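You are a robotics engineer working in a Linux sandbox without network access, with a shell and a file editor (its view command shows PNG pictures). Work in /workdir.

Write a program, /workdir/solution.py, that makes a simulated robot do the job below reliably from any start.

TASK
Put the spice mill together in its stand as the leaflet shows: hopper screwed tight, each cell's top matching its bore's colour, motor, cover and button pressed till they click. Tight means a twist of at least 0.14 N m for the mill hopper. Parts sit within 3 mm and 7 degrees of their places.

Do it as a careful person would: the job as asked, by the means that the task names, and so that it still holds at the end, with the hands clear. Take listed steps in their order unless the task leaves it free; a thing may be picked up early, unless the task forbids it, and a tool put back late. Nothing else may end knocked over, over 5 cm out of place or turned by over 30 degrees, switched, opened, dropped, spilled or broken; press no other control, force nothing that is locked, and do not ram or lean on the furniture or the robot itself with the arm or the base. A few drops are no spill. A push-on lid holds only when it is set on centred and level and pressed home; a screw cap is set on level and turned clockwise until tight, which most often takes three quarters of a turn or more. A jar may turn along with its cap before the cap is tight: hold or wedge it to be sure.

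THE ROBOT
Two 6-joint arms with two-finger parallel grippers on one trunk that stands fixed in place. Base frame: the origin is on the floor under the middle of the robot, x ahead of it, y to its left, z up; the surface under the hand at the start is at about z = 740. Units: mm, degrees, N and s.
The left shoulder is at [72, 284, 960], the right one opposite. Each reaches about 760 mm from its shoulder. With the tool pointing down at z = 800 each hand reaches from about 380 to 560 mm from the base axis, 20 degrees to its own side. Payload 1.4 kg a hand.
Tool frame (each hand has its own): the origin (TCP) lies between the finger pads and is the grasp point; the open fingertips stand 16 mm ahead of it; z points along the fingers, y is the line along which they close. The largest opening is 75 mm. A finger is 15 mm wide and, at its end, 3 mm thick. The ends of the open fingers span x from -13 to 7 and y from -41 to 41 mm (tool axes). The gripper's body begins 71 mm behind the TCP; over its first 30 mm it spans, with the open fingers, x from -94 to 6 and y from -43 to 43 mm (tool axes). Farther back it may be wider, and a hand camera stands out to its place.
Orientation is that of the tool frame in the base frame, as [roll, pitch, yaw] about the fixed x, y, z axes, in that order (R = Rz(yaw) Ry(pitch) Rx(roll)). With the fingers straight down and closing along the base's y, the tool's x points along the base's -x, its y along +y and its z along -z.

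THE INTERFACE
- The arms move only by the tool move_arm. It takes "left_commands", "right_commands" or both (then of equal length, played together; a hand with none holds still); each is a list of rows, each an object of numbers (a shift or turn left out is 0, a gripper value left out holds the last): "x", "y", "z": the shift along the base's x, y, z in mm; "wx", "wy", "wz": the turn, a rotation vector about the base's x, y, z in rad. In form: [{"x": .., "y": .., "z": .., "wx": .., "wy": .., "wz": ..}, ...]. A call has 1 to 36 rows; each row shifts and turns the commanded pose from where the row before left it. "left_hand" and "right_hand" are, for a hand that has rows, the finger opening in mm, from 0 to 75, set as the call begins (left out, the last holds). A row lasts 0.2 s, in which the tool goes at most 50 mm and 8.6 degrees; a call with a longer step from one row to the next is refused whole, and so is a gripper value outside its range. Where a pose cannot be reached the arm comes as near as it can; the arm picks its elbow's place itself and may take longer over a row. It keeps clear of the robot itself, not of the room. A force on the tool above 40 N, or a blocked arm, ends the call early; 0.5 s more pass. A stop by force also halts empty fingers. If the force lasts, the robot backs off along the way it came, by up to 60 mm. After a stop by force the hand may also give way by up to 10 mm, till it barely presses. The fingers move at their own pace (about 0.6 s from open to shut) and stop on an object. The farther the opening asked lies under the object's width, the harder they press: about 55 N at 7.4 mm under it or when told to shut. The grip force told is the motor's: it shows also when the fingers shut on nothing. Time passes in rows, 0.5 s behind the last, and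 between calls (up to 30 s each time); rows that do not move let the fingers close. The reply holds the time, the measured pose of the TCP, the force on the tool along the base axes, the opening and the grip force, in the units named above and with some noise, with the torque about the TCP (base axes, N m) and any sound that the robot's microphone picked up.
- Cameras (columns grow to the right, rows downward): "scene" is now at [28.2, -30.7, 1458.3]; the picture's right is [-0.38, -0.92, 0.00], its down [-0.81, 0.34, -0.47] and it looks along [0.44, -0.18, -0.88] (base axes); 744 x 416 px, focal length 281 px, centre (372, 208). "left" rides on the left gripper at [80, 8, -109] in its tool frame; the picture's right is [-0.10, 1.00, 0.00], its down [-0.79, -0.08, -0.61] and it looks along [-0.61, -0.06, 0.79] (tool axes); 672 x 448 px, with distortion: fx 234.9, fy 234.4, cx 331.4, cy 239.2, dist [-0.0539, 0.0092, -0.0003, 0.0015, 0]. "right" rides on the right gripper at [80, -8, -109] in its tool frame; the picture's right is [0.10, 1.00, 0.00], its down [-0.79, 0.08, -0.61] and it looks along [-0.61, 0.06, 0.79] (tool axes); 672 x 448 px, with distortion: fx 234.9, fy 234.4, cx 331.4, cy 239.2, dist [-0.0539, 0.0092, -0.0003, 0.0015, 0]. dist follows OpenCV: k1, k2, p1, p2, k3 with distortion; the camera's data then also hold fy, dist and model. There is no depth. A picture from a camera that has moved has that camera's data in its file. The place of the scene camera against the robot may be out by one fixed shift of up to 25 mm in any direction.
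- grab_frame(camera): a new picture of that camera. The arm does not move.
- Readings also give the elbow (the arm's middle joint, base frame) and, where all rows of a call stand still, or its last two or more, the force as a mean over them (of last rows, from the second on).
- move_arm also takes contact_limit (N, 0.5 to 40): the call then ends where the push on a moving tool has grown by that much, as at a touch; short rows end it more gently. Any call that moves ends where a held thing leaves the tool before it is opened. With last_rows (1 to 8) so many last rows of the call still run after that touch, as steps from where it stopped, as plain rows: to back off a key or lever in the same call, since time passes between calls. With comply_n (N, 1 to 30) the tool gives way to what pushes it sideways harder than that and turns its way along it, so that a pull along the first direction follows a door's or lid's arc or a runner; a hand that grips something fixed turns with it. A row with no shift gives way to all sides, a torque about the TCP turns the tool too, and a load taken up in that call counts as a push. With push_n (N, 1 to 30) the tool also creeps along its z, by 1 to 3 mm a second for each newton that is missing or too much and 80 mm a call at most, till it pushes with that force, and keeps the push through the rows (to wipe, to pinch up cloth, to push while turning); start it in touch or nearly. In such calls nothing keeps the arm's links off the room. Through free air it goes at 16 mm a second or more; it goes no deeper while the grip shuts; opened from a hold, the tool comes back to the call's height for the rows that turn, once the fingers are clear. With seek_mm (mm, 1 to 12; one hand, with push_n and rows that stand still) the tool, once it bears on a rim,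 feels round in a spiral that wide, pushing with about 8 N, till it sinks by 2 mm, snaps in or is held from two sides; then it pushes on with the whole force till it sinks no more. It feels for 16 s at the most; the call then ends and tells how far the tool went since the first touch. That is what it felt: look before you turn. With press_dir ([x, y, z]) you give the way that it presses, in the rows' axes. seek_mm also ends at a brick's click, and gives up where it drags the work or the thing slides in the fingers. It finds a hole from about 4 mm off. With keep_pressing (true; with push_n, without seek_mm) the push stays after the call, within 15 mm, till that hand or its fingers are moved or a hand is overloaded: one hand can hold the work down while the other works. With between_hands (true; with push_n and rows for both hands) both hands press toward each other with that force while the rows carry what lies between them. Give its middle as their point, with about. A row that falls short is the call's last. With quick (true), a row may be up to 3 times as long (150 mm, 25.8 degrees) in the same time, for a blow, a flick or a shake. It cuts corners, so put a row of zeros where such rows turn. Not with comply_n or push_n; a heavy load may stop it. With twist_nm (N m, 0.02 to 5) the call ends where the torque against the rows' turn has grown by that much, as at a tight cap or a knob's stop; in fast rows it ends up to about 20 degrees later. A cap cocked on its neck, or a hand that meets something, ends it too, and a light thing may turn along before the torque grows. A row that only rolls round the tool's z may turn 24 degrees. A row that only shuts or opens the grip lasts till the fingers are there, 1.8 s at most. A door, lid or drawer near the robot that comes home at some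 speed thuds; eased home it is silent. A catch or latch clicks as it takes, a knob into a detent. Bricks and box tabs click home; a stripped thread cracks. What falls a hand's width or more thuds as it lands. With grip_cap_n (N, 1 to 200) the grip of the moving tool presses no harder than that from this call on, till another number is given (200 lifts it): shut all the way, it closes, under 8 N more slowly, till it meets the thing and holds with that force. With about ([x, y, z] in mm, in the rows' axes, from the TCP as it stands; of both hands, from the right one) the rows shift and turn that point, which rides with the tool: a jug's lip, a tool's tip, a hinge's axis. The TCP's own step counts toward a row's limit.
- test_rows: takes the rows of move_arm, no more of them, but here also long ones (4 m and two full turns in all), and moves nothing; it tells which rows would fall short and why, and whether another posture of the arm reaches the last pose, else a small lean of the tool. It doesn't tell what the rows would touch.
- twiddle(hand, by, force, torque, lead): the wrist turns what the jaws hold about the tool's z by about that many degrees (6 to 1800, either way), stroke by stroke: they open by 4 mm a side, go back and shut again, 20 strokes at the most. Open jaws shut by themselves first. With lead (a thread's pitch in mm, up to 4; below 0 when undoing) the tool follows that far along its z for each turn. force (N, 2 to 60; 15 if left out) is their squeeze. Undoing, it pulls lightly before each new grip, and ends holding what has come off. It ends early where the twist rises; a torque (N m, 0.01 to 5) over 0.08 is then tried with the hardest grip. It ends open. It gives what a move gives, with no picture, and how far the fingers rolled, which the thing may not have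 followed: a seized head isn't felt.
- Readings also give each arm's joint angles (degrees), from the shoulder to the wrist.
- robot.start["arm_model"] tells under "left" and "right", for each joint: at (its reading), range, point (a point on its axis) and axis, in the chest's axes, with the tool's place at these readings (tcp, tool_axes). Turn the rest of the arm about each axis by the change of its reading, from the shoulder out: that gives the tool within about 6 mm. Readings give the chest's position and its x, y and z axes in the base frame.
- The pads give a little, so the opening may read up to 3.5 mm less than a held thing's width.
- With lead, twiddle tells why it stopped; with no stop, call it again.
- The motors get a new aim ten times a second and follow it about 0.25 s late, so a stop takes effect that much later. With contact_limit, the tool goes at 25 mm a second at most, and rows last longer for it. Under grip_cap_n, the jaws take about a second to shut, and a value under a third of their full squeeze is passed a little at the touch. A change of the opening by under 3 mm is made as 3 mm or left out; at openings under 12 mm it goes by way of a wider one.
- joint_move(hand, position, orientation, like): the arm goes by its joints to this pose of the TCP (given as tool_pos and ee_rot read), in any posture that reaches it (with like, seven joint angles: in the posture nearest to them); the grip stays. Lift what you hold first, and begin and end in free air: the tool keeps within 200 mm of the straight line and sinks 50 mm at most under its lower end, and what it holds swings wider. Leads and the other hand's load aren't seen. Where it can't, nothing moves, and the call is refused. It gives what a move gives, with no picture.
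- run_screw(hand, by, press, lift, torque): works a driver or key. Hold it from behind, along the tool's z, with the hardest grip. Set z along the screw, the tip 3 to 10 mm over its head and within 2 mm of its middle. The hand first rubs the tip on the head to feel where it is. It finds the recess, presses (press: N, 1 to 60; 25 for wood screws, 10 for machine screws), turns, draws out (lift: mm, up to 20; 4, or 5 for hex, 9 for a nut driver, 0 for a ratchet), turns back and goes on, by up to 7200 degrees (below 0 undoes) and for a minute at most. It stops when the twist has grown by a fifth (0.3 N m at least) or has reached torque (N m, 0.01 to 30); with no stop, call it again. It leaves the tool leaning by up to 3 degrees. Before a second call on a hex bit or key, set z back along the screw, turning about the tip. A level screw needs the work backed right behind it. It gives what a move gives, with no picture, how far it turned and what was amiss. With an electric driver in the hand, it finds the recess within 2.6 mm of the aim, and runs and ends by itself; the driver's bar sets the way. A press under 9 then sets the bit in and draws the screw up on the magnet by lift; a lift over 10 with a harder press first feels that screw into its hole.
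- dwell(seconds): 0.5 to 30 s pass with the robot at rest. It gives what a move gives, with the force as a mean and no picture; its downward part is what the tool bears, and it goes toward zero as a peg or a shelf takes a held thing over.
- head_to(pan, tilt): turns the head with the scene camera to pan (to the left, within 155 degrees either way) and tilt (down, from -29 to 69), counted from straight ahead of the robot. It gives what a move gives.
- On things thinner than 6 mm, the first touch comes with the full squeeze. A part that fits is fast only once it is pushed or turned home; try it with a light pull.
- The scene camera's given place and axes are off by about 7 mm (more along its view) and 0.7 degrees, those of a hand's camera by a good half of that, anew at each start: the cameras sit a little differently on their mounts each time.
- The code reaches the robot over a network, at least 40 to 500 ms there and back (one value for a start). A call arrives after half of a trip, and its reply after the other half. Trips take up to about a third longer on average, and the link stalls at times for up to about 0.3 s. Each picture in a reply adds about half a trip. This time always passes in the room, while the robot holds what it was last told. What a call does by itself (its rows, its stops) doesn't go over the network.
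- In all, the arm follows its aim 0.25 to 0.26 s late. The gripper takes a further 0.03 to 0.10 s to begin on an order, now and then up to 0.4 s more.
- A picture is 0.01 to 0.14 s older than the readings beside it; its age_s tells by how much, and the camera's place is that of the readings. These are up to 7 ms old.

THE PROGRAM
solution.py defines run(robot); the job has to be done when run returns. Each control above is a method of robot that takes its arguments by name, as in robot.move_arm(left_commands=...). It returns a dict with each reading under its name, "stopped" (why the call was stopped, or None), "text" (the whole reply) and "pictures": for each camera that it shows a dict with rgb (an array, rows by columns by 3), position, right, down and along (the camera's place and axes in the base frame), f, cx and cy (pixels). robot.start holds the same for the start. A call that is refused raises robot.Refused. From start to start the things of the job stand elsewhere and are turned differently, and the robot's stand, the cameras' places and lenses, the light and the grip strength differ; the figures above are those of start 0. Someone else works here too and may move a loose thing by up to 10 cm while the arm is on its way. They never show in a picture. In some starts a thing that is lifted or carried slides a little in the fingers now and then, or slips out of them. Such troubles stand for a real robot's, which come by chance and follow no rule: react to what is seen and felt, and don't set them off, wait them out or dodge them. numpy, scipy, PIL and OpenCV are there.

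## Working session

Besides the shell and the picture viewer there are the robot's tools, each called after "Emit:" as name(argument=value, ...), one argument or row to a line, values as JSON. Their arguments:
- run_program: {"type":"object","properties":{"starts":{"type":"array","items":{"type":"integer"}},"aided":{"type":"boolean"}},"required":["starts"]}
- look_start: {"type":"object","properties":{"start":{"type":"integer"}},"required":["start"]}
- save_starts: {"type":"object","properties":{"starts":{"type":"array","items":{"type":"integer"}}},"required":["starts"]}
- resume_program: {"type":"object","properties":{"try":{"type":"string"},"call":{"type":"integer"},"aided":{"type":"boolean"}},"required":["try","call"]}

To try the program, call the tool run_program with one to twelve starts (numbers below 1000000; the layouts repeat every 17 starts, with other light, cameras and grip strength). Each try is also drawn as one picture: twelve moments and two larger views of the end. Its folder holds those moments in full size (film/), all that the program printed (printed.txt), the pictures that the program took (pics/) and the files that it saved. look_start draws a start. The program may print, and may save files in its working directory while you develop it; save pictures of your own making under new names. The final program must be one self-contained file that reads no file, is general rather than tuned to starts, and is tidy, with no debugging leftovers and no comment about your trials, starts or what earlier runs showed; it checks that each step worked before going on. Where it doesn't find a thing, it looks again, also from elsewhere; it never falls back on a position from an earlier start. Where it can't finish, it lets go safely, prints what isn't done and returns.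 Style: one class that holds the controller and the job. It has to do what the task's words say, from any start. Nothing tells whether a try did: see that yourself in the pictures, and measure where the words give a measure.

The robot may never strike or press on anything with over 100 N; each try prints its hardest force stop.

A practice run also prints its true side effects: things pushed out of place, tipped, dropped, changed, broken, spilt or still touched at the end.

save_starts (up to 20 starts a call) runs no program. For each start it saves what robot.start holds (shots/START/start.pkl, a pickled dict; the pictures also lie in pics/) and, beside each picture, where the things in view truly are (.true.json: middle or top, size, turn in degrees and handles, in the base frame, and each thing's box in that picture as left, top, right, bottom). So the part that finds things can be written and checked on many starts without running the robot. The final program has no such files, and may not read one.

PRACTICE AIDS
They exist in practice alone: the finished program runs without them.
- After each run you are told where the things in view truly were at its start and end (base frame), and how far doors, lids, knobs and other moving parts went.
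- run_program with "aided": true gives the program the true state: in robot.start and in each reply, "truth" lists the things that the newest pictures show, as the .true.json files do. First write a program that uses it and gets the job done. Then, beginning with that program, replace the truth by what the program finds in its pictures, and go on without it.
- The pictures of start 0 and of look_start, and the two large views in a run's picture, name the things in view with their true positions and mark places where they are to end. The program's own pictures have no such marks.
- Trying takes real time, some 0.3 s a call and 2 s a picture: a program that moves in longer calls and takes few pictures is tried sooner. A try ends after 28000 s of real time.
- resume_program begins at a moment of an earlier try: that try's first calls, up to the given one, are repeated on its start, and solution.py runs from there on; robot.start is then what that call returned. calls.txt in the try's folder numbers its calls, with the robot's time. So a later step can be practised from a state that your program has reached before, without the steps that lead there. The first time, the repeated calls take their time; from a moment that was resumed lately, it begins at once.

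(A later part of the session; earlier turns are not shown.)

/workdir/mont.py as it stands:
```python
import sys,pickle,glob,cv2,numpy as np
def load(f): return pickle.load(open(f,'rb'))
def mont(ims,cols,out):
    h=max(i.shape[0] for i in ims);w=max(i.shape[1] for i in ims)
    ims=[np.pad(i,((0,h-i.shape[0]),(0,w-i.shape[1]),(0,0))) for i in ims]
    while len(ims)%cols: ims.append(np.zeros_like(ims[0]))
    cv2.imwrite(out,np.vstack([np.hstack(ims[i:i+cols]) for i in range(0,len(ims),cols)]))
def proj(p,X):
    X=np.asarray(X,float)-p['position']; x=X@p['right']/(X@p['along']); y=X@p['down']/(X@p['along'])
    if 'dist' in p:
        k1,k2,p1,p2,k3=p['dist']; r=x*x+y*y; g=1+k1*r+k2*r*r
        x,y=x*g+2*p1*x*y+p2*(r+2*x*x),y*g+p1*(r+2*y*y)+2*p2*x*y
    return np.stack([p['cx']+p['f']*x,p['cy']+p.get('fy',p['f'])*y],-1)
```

View /workdir/tmp/a.png

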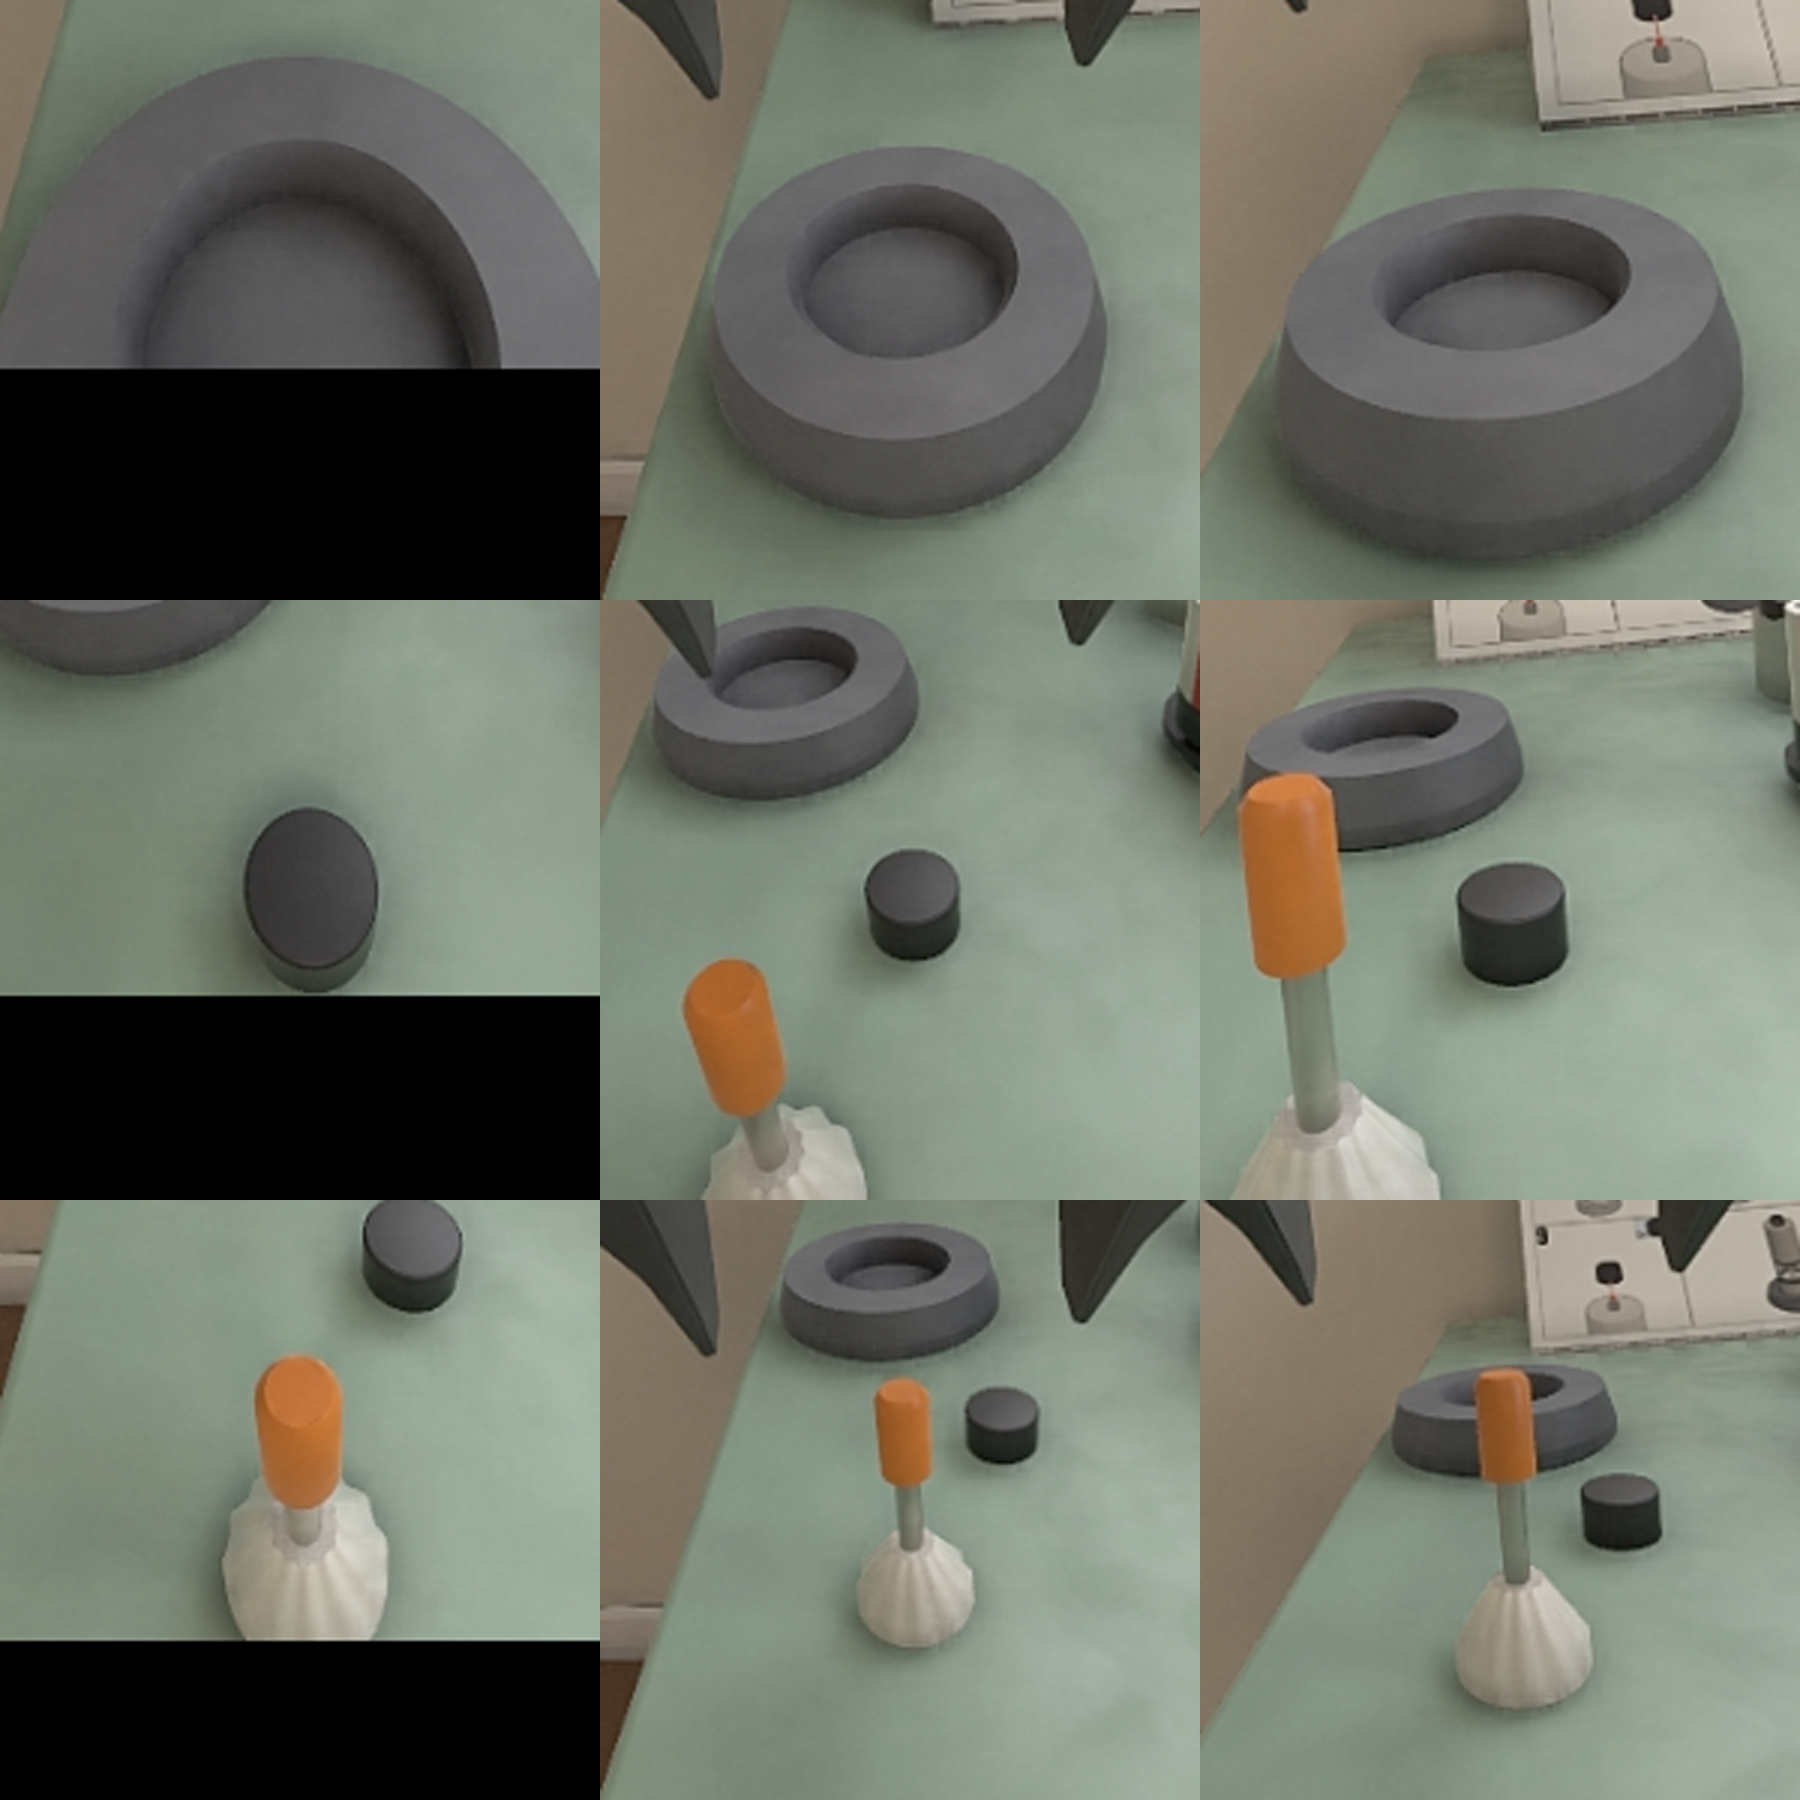

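View /workdir/tmp/b.png

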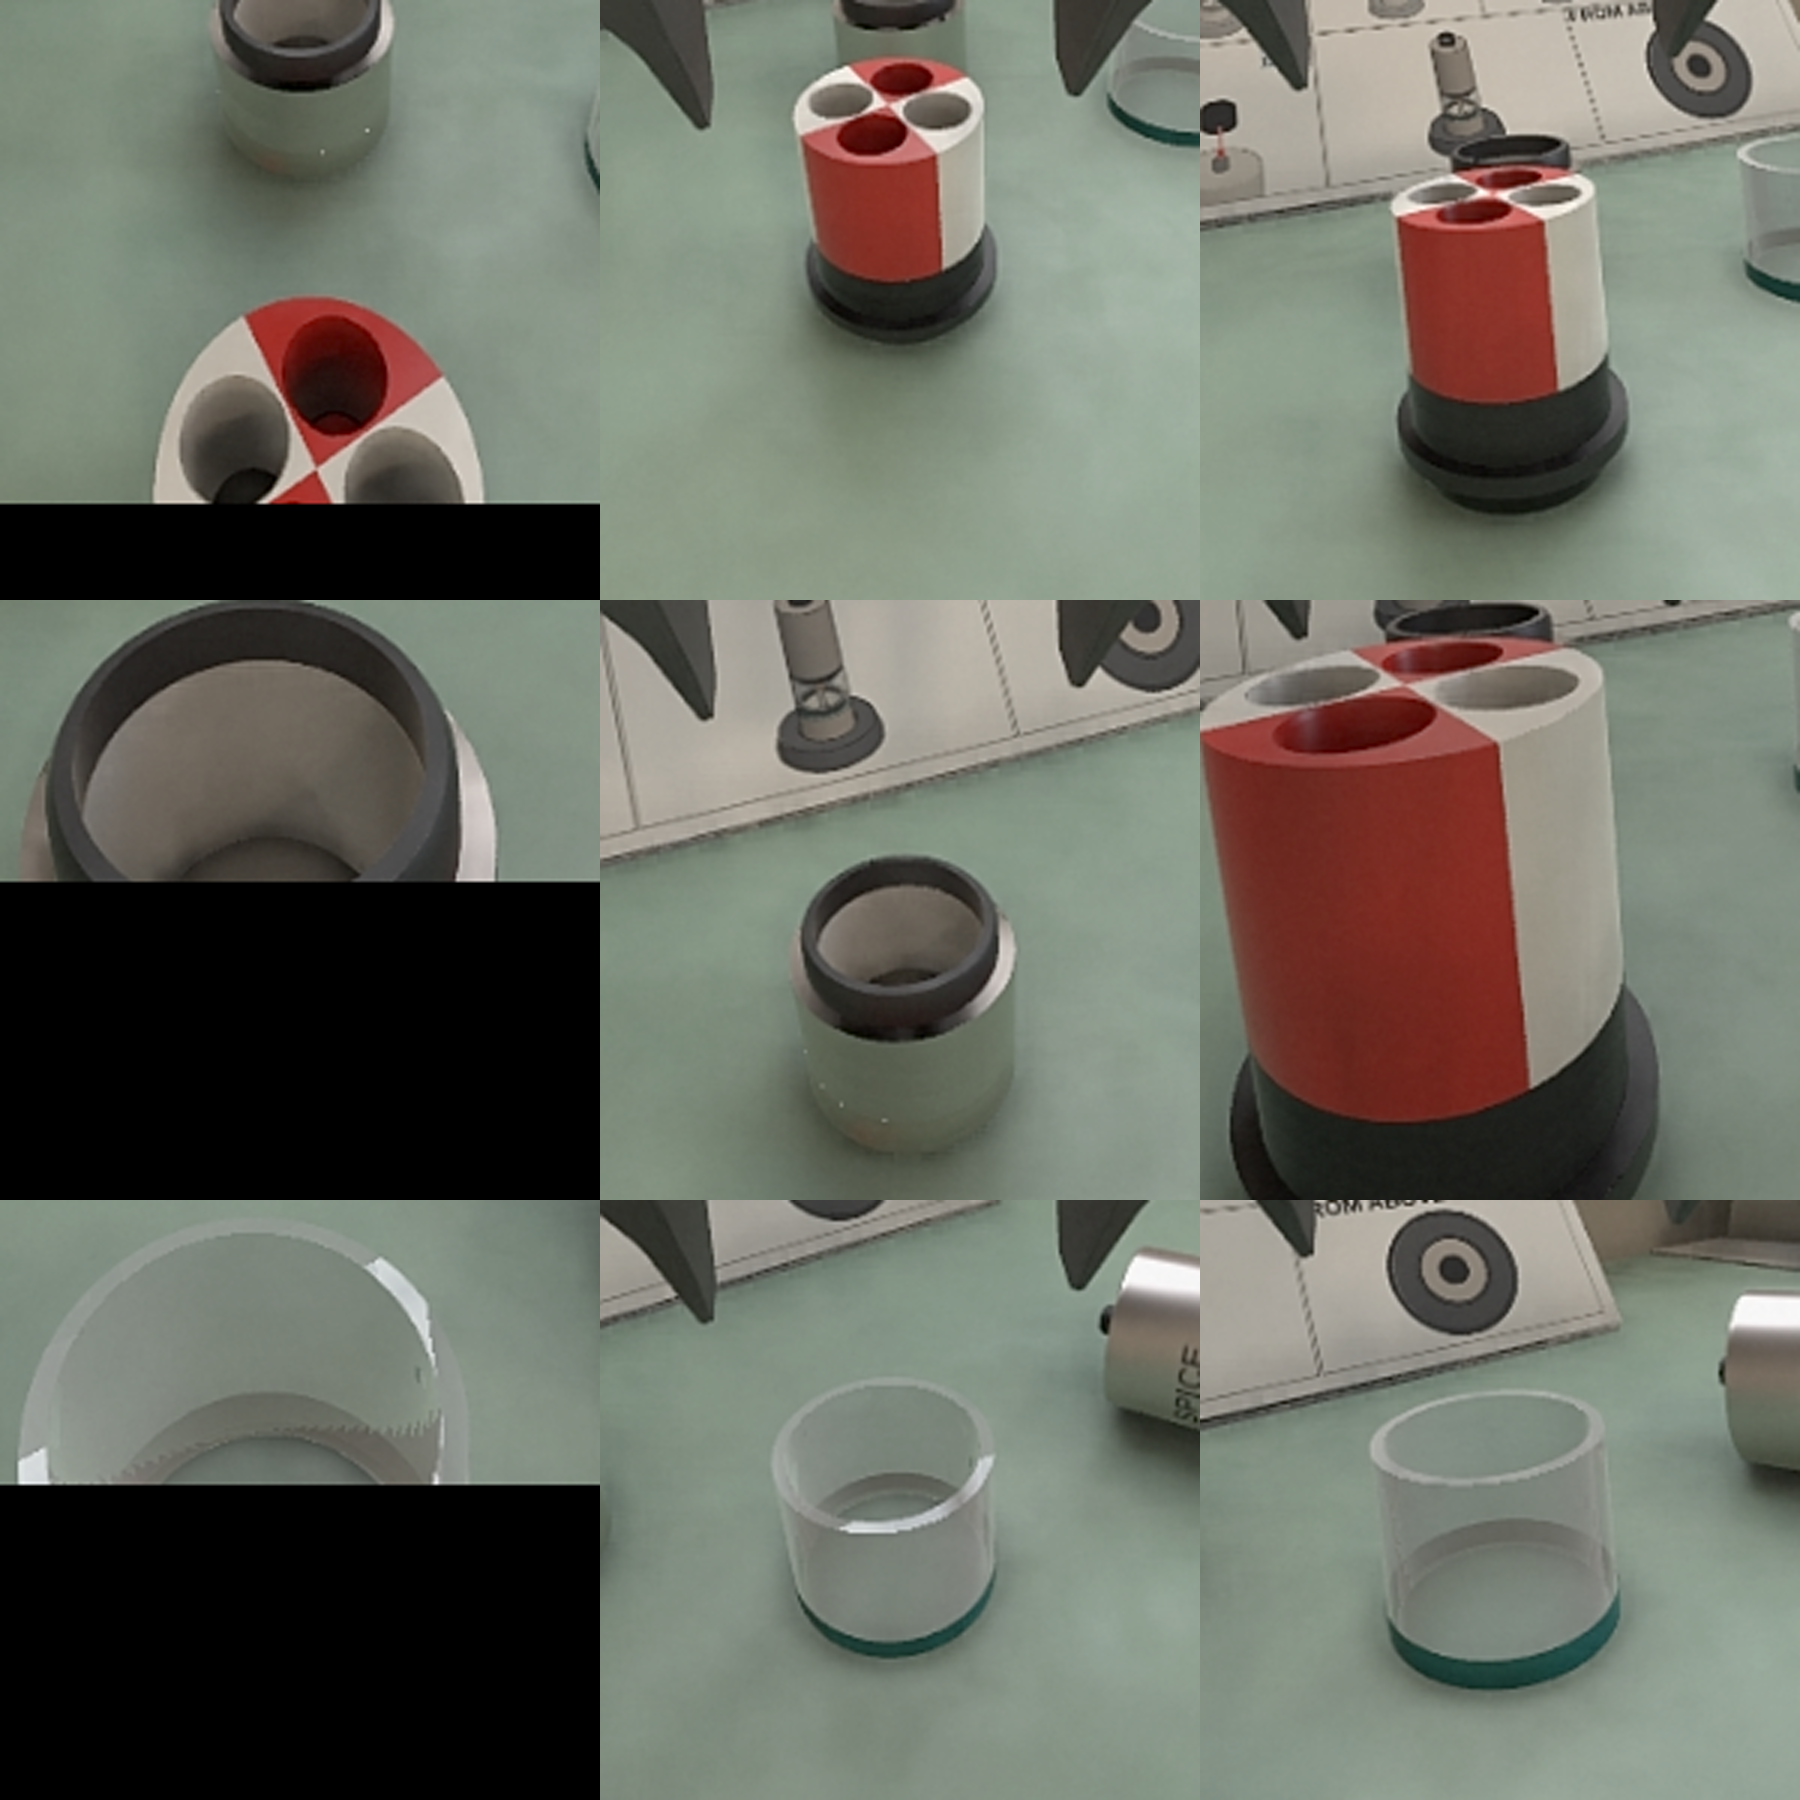

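View /workdir/tmp/c.png

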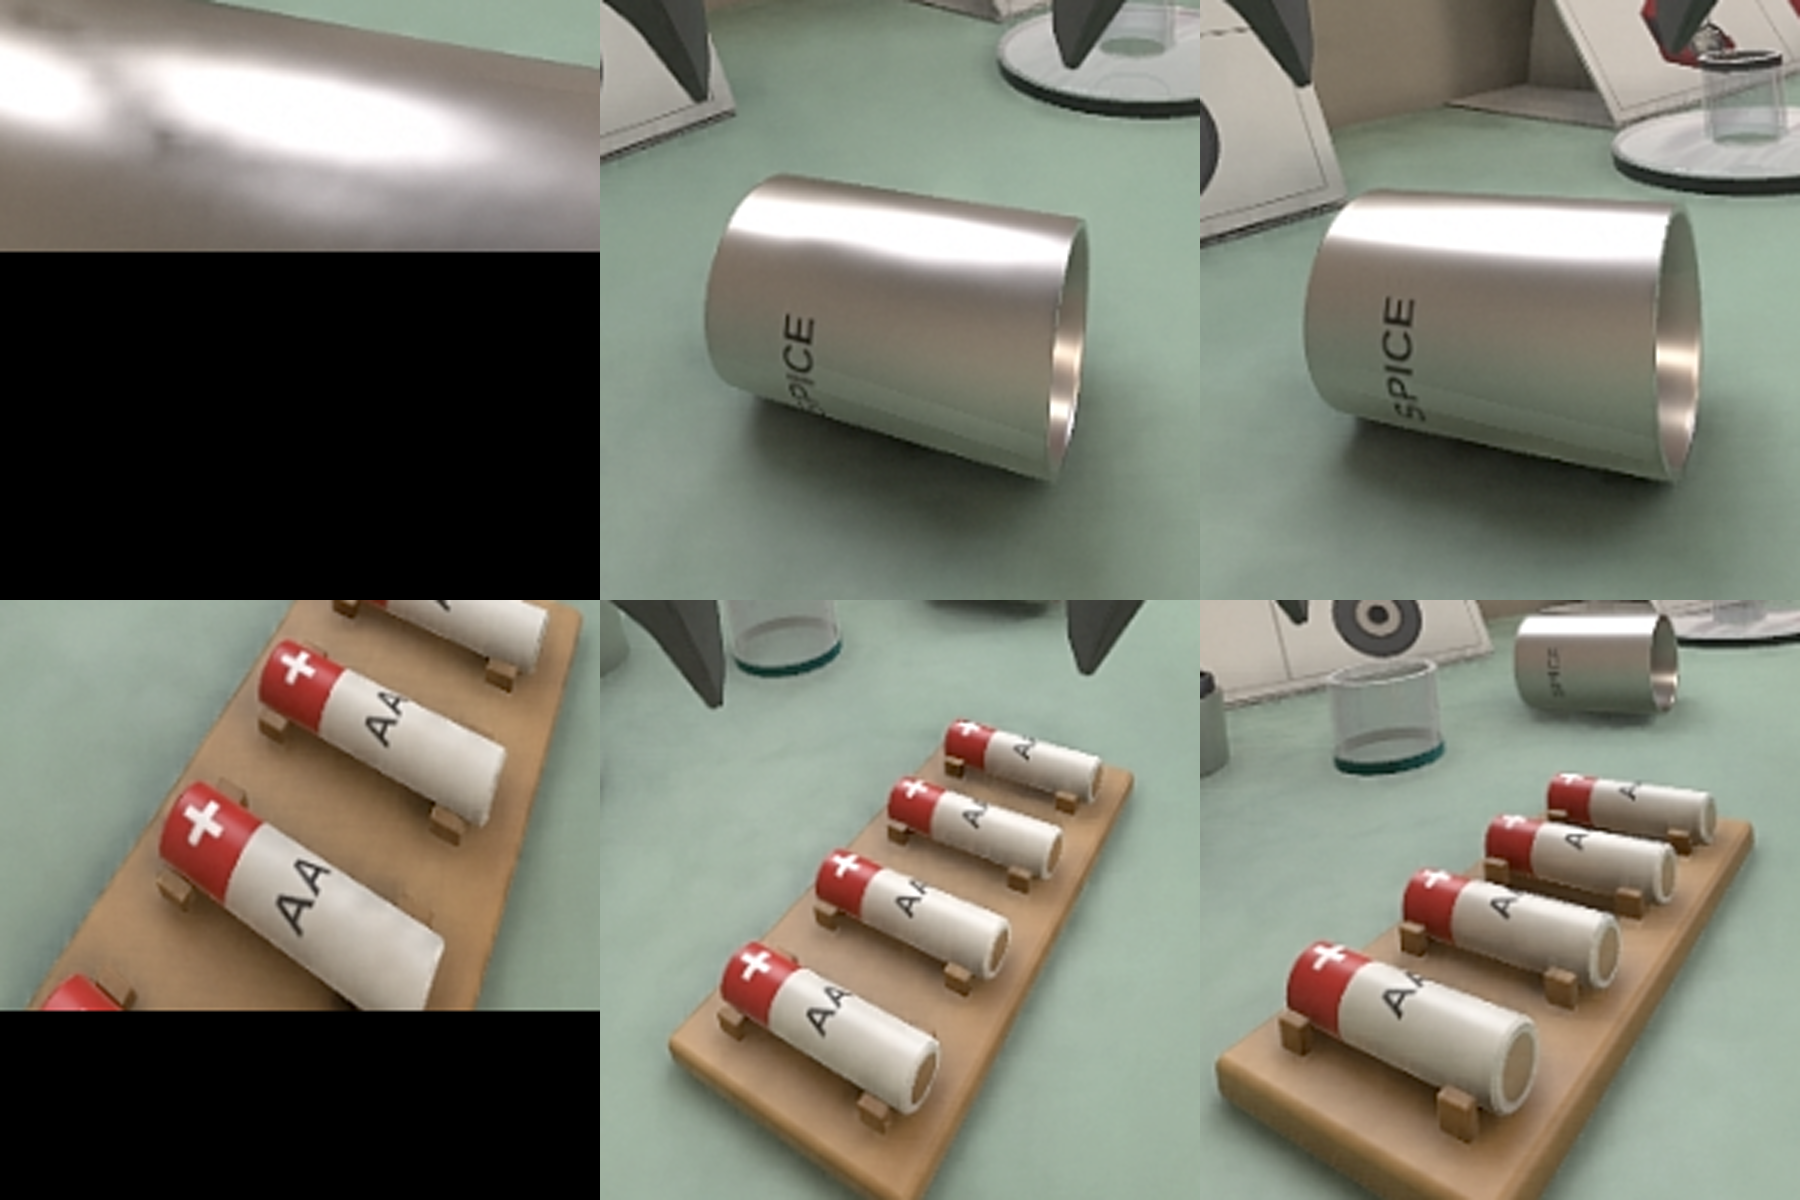

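View /workdir/tmp/d.png

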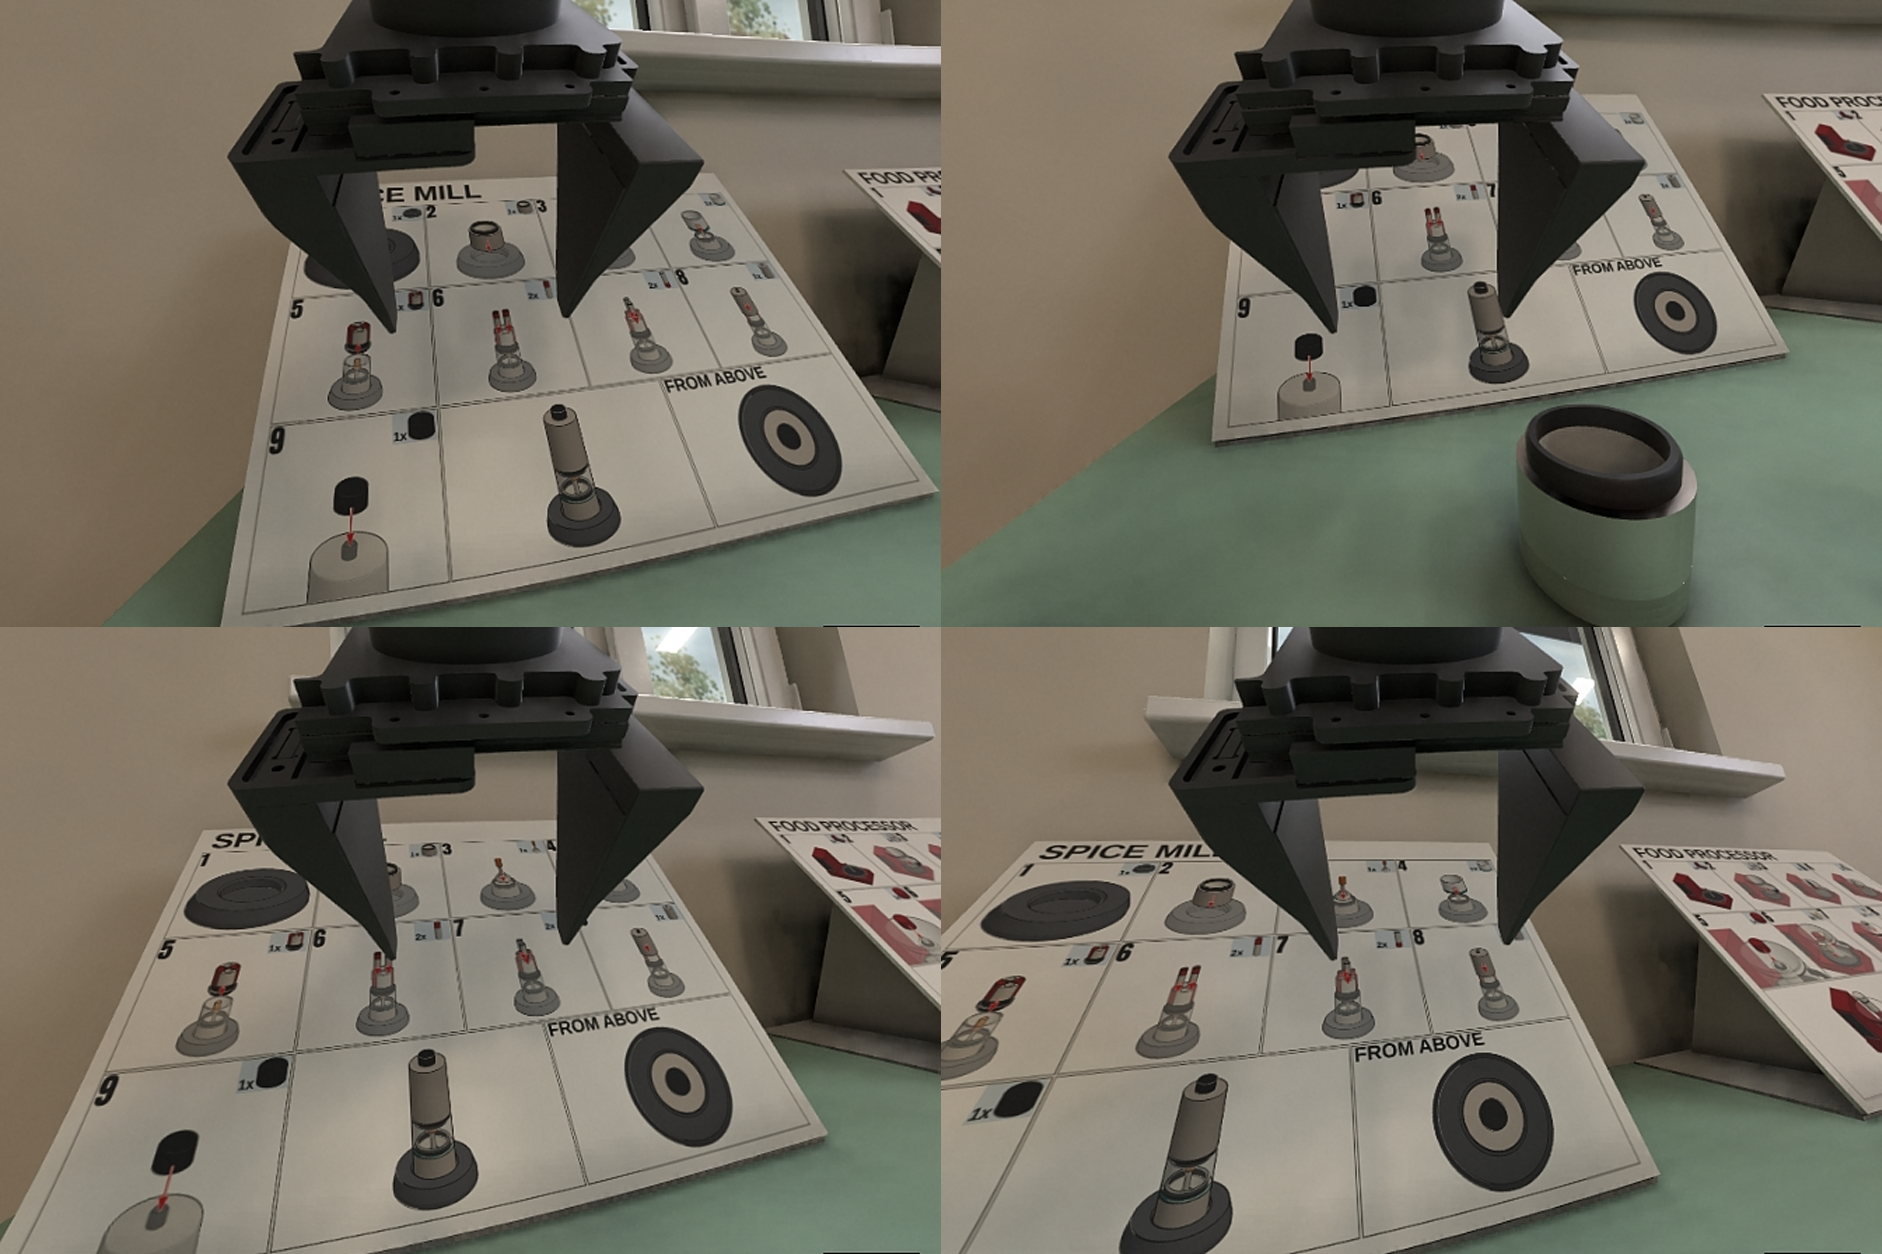

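```bash
cd /workdir; head -26 runs/004_start4/printed.txt | cut -c1-200; python3 - <<'E'
from mont import *
fs=sorted(glob.glob('runs/004_start4/*.pkl'))
ims=[]
for f in [fs[i] for i in (2,10,11,12,13,14)]:
    p=load(f); im=p['rgb'][:,:,::-1].copy()
    for t in p['truth']:
        for z in t['foot_top_z']:
            a=np.linspace(0,2*np.pi,60); r=t['size'][0]/2
            if t['tilt'] or t['size'][0]!=t['size'][1]: continue
            X=np.c_[t['centre'][0]+r*np.cos(a),t['centre'][1]+r*np.sin(a),z+0*a]
            if ((X-p['position'])@p['along']).min()<20: continue
            cv2.polylines(im,[(proj(p,X)*16).astype(np.int32)],True,(0,255,255),1,cv2.LINE_AA,4)
    print(f,p['age_s'],[(t['name'],t['centre']) for t in p['truth'] if 'motor' in t['name']])
    ims.append(im[::-1,::-1])
mont(ims,2,'tmp/a.png')
E
```

```text
2.3 right cmd [ 200. -450.  980.] [180.   0. 130.] -> [199.7, -451.4, 979.0] [-179.8, 0.1, 130.1] F [0.2, -0.3, 0.6] T [-0.05, -0.01, -0.02] gap 74.9 0.0 None {}
6.3 left cmd [657.8 344.2 832. ] [ 180.    29.  -175.8] -> [654.4, 343.6, 829.5] [-179.9, 28.2, -176.0] F [3.9, 0.0, -0.3] T [-0.01, 0.05, 0.0] gap 74.9 0.0 None {}
8.3 left cmd [588. 339. 832.] [ 180.    25.  -175.8] -> [586.1, 337.7, 829.2] [-179.7, 24.8, -175.6] F [-1.0, -0.1, 1.0] T [0.0, -0.01, -0.02] gap 74.9 0.1 None {}
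10.5 left cmd [578.  338.3 832. ] [ 180.    50.  -175.8] -> [577.6, 338.0, 830.4] [-179.8, 49.5, -175.7] F [0.8, -0.9, -0.7] T [0.01, 0.01, 0.0] gap 74.9 0.1 None {}
12.9 left cmd [558.  301.2 832. ] [-180.    20.  -179.9] -> [557.7, 301.8, 833.8] [179.9, 20.3, -179.8] F [-1.0, -0.5, -0.6] T [-0.02, 0.0, 0.0] gap 74.9 0.0 None {}
14.9 left cmd [488. 301. 832.] [-180.    25.  -179.9] -> [487.4, 301.6, 832.0] [179.9, 24.5, -179.8] F [1.6, 1.3, -0.1] T [0.01, 0.04, 0.03] gap 74.9 0.0 None {}
17.1 left cmd [478. 301. 832.] [-180.    50.  -179.9] -> [477.9, 301.0, 831.1] [-180.0, 49.6, -179.9] F [1.6, 0.1, -0.2] T [0.02, 0.01, 0.02] gap 74.9 0.1 None {}
19.5 left cmd [497.8 336.9 832. ] [-180.    20.  -175.2] -> [499.0, 337.6, 833.1] [-179.8, 20.2, -175.1] F [-1.6, -0.5, -0.2] T [0.02, -0.02, 0.0] gap 74.9 0.0 None {}
21.4 left cmd [428. 331. 832.] [-180.    25.  -175.2] -> [427.2, 331.5, 830.7] [-179.9, 24.6, -175.2] F [1.4, 1.0, -0.4] T [0.0, 0.04, 0.04] gap 74.9 0.0 None {}
23.6 left cmd [418.  330.2 832. ] [-180.    50.  -175.2] -> [417.1, 330.2, 831.0] [-179.7, 49.7, -175.0] F [0.9, 0.8, -0.3] T [0.02, 0.04, 0.01] gap 74.9 0.0 None {}
26.8 left cmd [608.1 169.8 832. ] [180.   20.  166.6] -> [602.4, 173.8, 827.2] [179.8, 18.3, 167.1] F [3.0, -0.4, -0.1] T [0.05, -0.01, 0.0] gap 74.9 0.0 None {}
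28.8 left cmd [540. 186. 832.] [180.   25.  166.6] -> [543.4, 187.1, 836.0] [-180.0, 26.1, 166.9] F [-2.2, 0.7, -0.4] T [0.0, -0.04, 0.03] gap 74.9 0.1 None {}
31.0 left cmd [530.3 188.3 832. ] [180.   50.  166.6] -> [529.5, 189.4, 831.1] [-179.7, 49.5, 167.0] F [1.1, 0.0, -0.8] T [-0.04, 0.02, -0.01] gap 74.9 0.2 None {}
34.0 left cmd [707.8 133.6 832. ] [180.   47.  165.6] -> [709.0, 133.7, 836.0] [-180.0, 47.3, 165.6] F [-0.2, -0.7, 0.0] T [0.0, -0.01, -0.02] gap 74.9 0.1 None {}
36.0 left cmd [640. 151. 832.] [180.   28.  165.6] -> [635.1, 153.2, 826.4] [179.9, 26.5, 165.6] F [2.5, 0.0, -0.7] T [0.02, 0.0, 0.0] gap 74.9 0.1 None {}
38.4 left cmd [630.3 153.5 832. ] [180.   50.  165.6] -> [631.5, 153.0, 834.6] [-179.9, 50.6, 165.6] F [-2.1, 1.3, -0.3] T [-0.06, -0.02, -0.02] gap 74.9 0.0 None {}
40.5 left cmd [645.8  35.2 832. ] [180.   41.  155.7] -> [646.1, 35.5, 834.7] [-180.0, 41.6, 155.7] F [0.0, -0.2, 0.7] T [0.02, -0.02, 0.0] gap 74.9 0.0 None {}
42.7 left cmd [582.  64. 832.] [180.   25.  155.7] -> [580.8, 65.6, 828.8] [-180.0, 24.9, 155.5] F [-0.8, 1.2, -0.5] T [-0.04, 0.0, 0.02] gap 74.9 0.0 None {}
44.9 left cmd [572.9  68.1 832. ] [180.   50.  155.7] -> [571.1, 67.9, 828.8] [-179.8, 49.6, 155.6] F [1.7, -0.7, 0.1] T [0.04, 0.02, -0.04] gap 74.9 0.0 None {}
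47.5 left cmd [628.8 -88.5 832. ] [-180.    53.   145.7] -> [630.8, -88.0, 837.4] [-179.6, 53.3, 146.1] F [-1.0, 0.5, 0.8] T [-0.03, -0.04, 0.02] gap 74.9 0.1 None {}
49.6 left cmd [571. -49. 832.] [-180.    34.   145.7] -> [570.7, -46.9, 830.1] [-179.9, 34.0, 145.6] F [-1.6, 0.9, 0.0] T [0.02, 0.0, 0.03] gap 74.9 0.1 None {}
51.6 left cmd [562.7 -43.4 832. ] [-180.    50.   145.7] -> [561.1, -41.3, 828.6] [-179.8, 49.4, 145.9] F [0.6, -0.7, -0.4] T [0.02, 0.0, 0.0] gap 74.9 0.1 None {}
54.1 left cmd [468.5  77.5 832. ] [180.   20.  151.4] -> [468.3, 77.3, 830.5] [-179.8, 20.1, 151.5] F [1.7, -1.2, 0.1] T [-0.01, -0.02, 0.0] gap 74.9 0.1 None {}
56.3 left cmd [407. 111. 832.] [180.   25.  151.4] -> [405.6, 110.2, 829.2] [-179.8, 24.7, 151.4] F [1.1, -1.4, -1.0] T [0.03, 0.03, -0.03] gap 74.9 0.1 None {}
58.5 left cmd [398.2 115.8 832. ] [180.   50.  151.4] -> [397.4, 116.7, 831.1] [-179.4, 49.7, 152.0] F [0.3, 0.2, 0.4] T [-0.02, 0.03, 0.01] gap 74.9 0.1 None {}
62.5 left cmd [730. 280. 880.] [180.   50.  179.1] -> [730.0, 279.3, 884.4] [179.8, 50.2, 178.6] F [1.0, 0.7, 0.9] T [0.01, 0.01, -0.03] gap 74.9 0.0 None {}
runs/004_start4/002_mill_stand.pkl 0.045 [('motor unit', [540.0, 186.0, 769.0])]
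runs/004_start4/010_motor_unit.pkl 0.041 [('motor unit', [540.0, 186.0, 769.0])]
runs/004_start4/011_motor_unit.pkl 0.028 [('motor unit', [540.0, 186.0, 769.0])]
runs/004_start4/012_motor_unit.pkl 0.027 [('motor unit', [540.0, 186.0, 769.0])]
runs/004_start4/013_mill_foot.pkl 0.029 [('motor unit', [540.0, 186.0, 769.0])]
runs/004_start4/014_mill_foot.pkl 0.05 [('motor unit', [540.0, 186.0, 769.0])]
```

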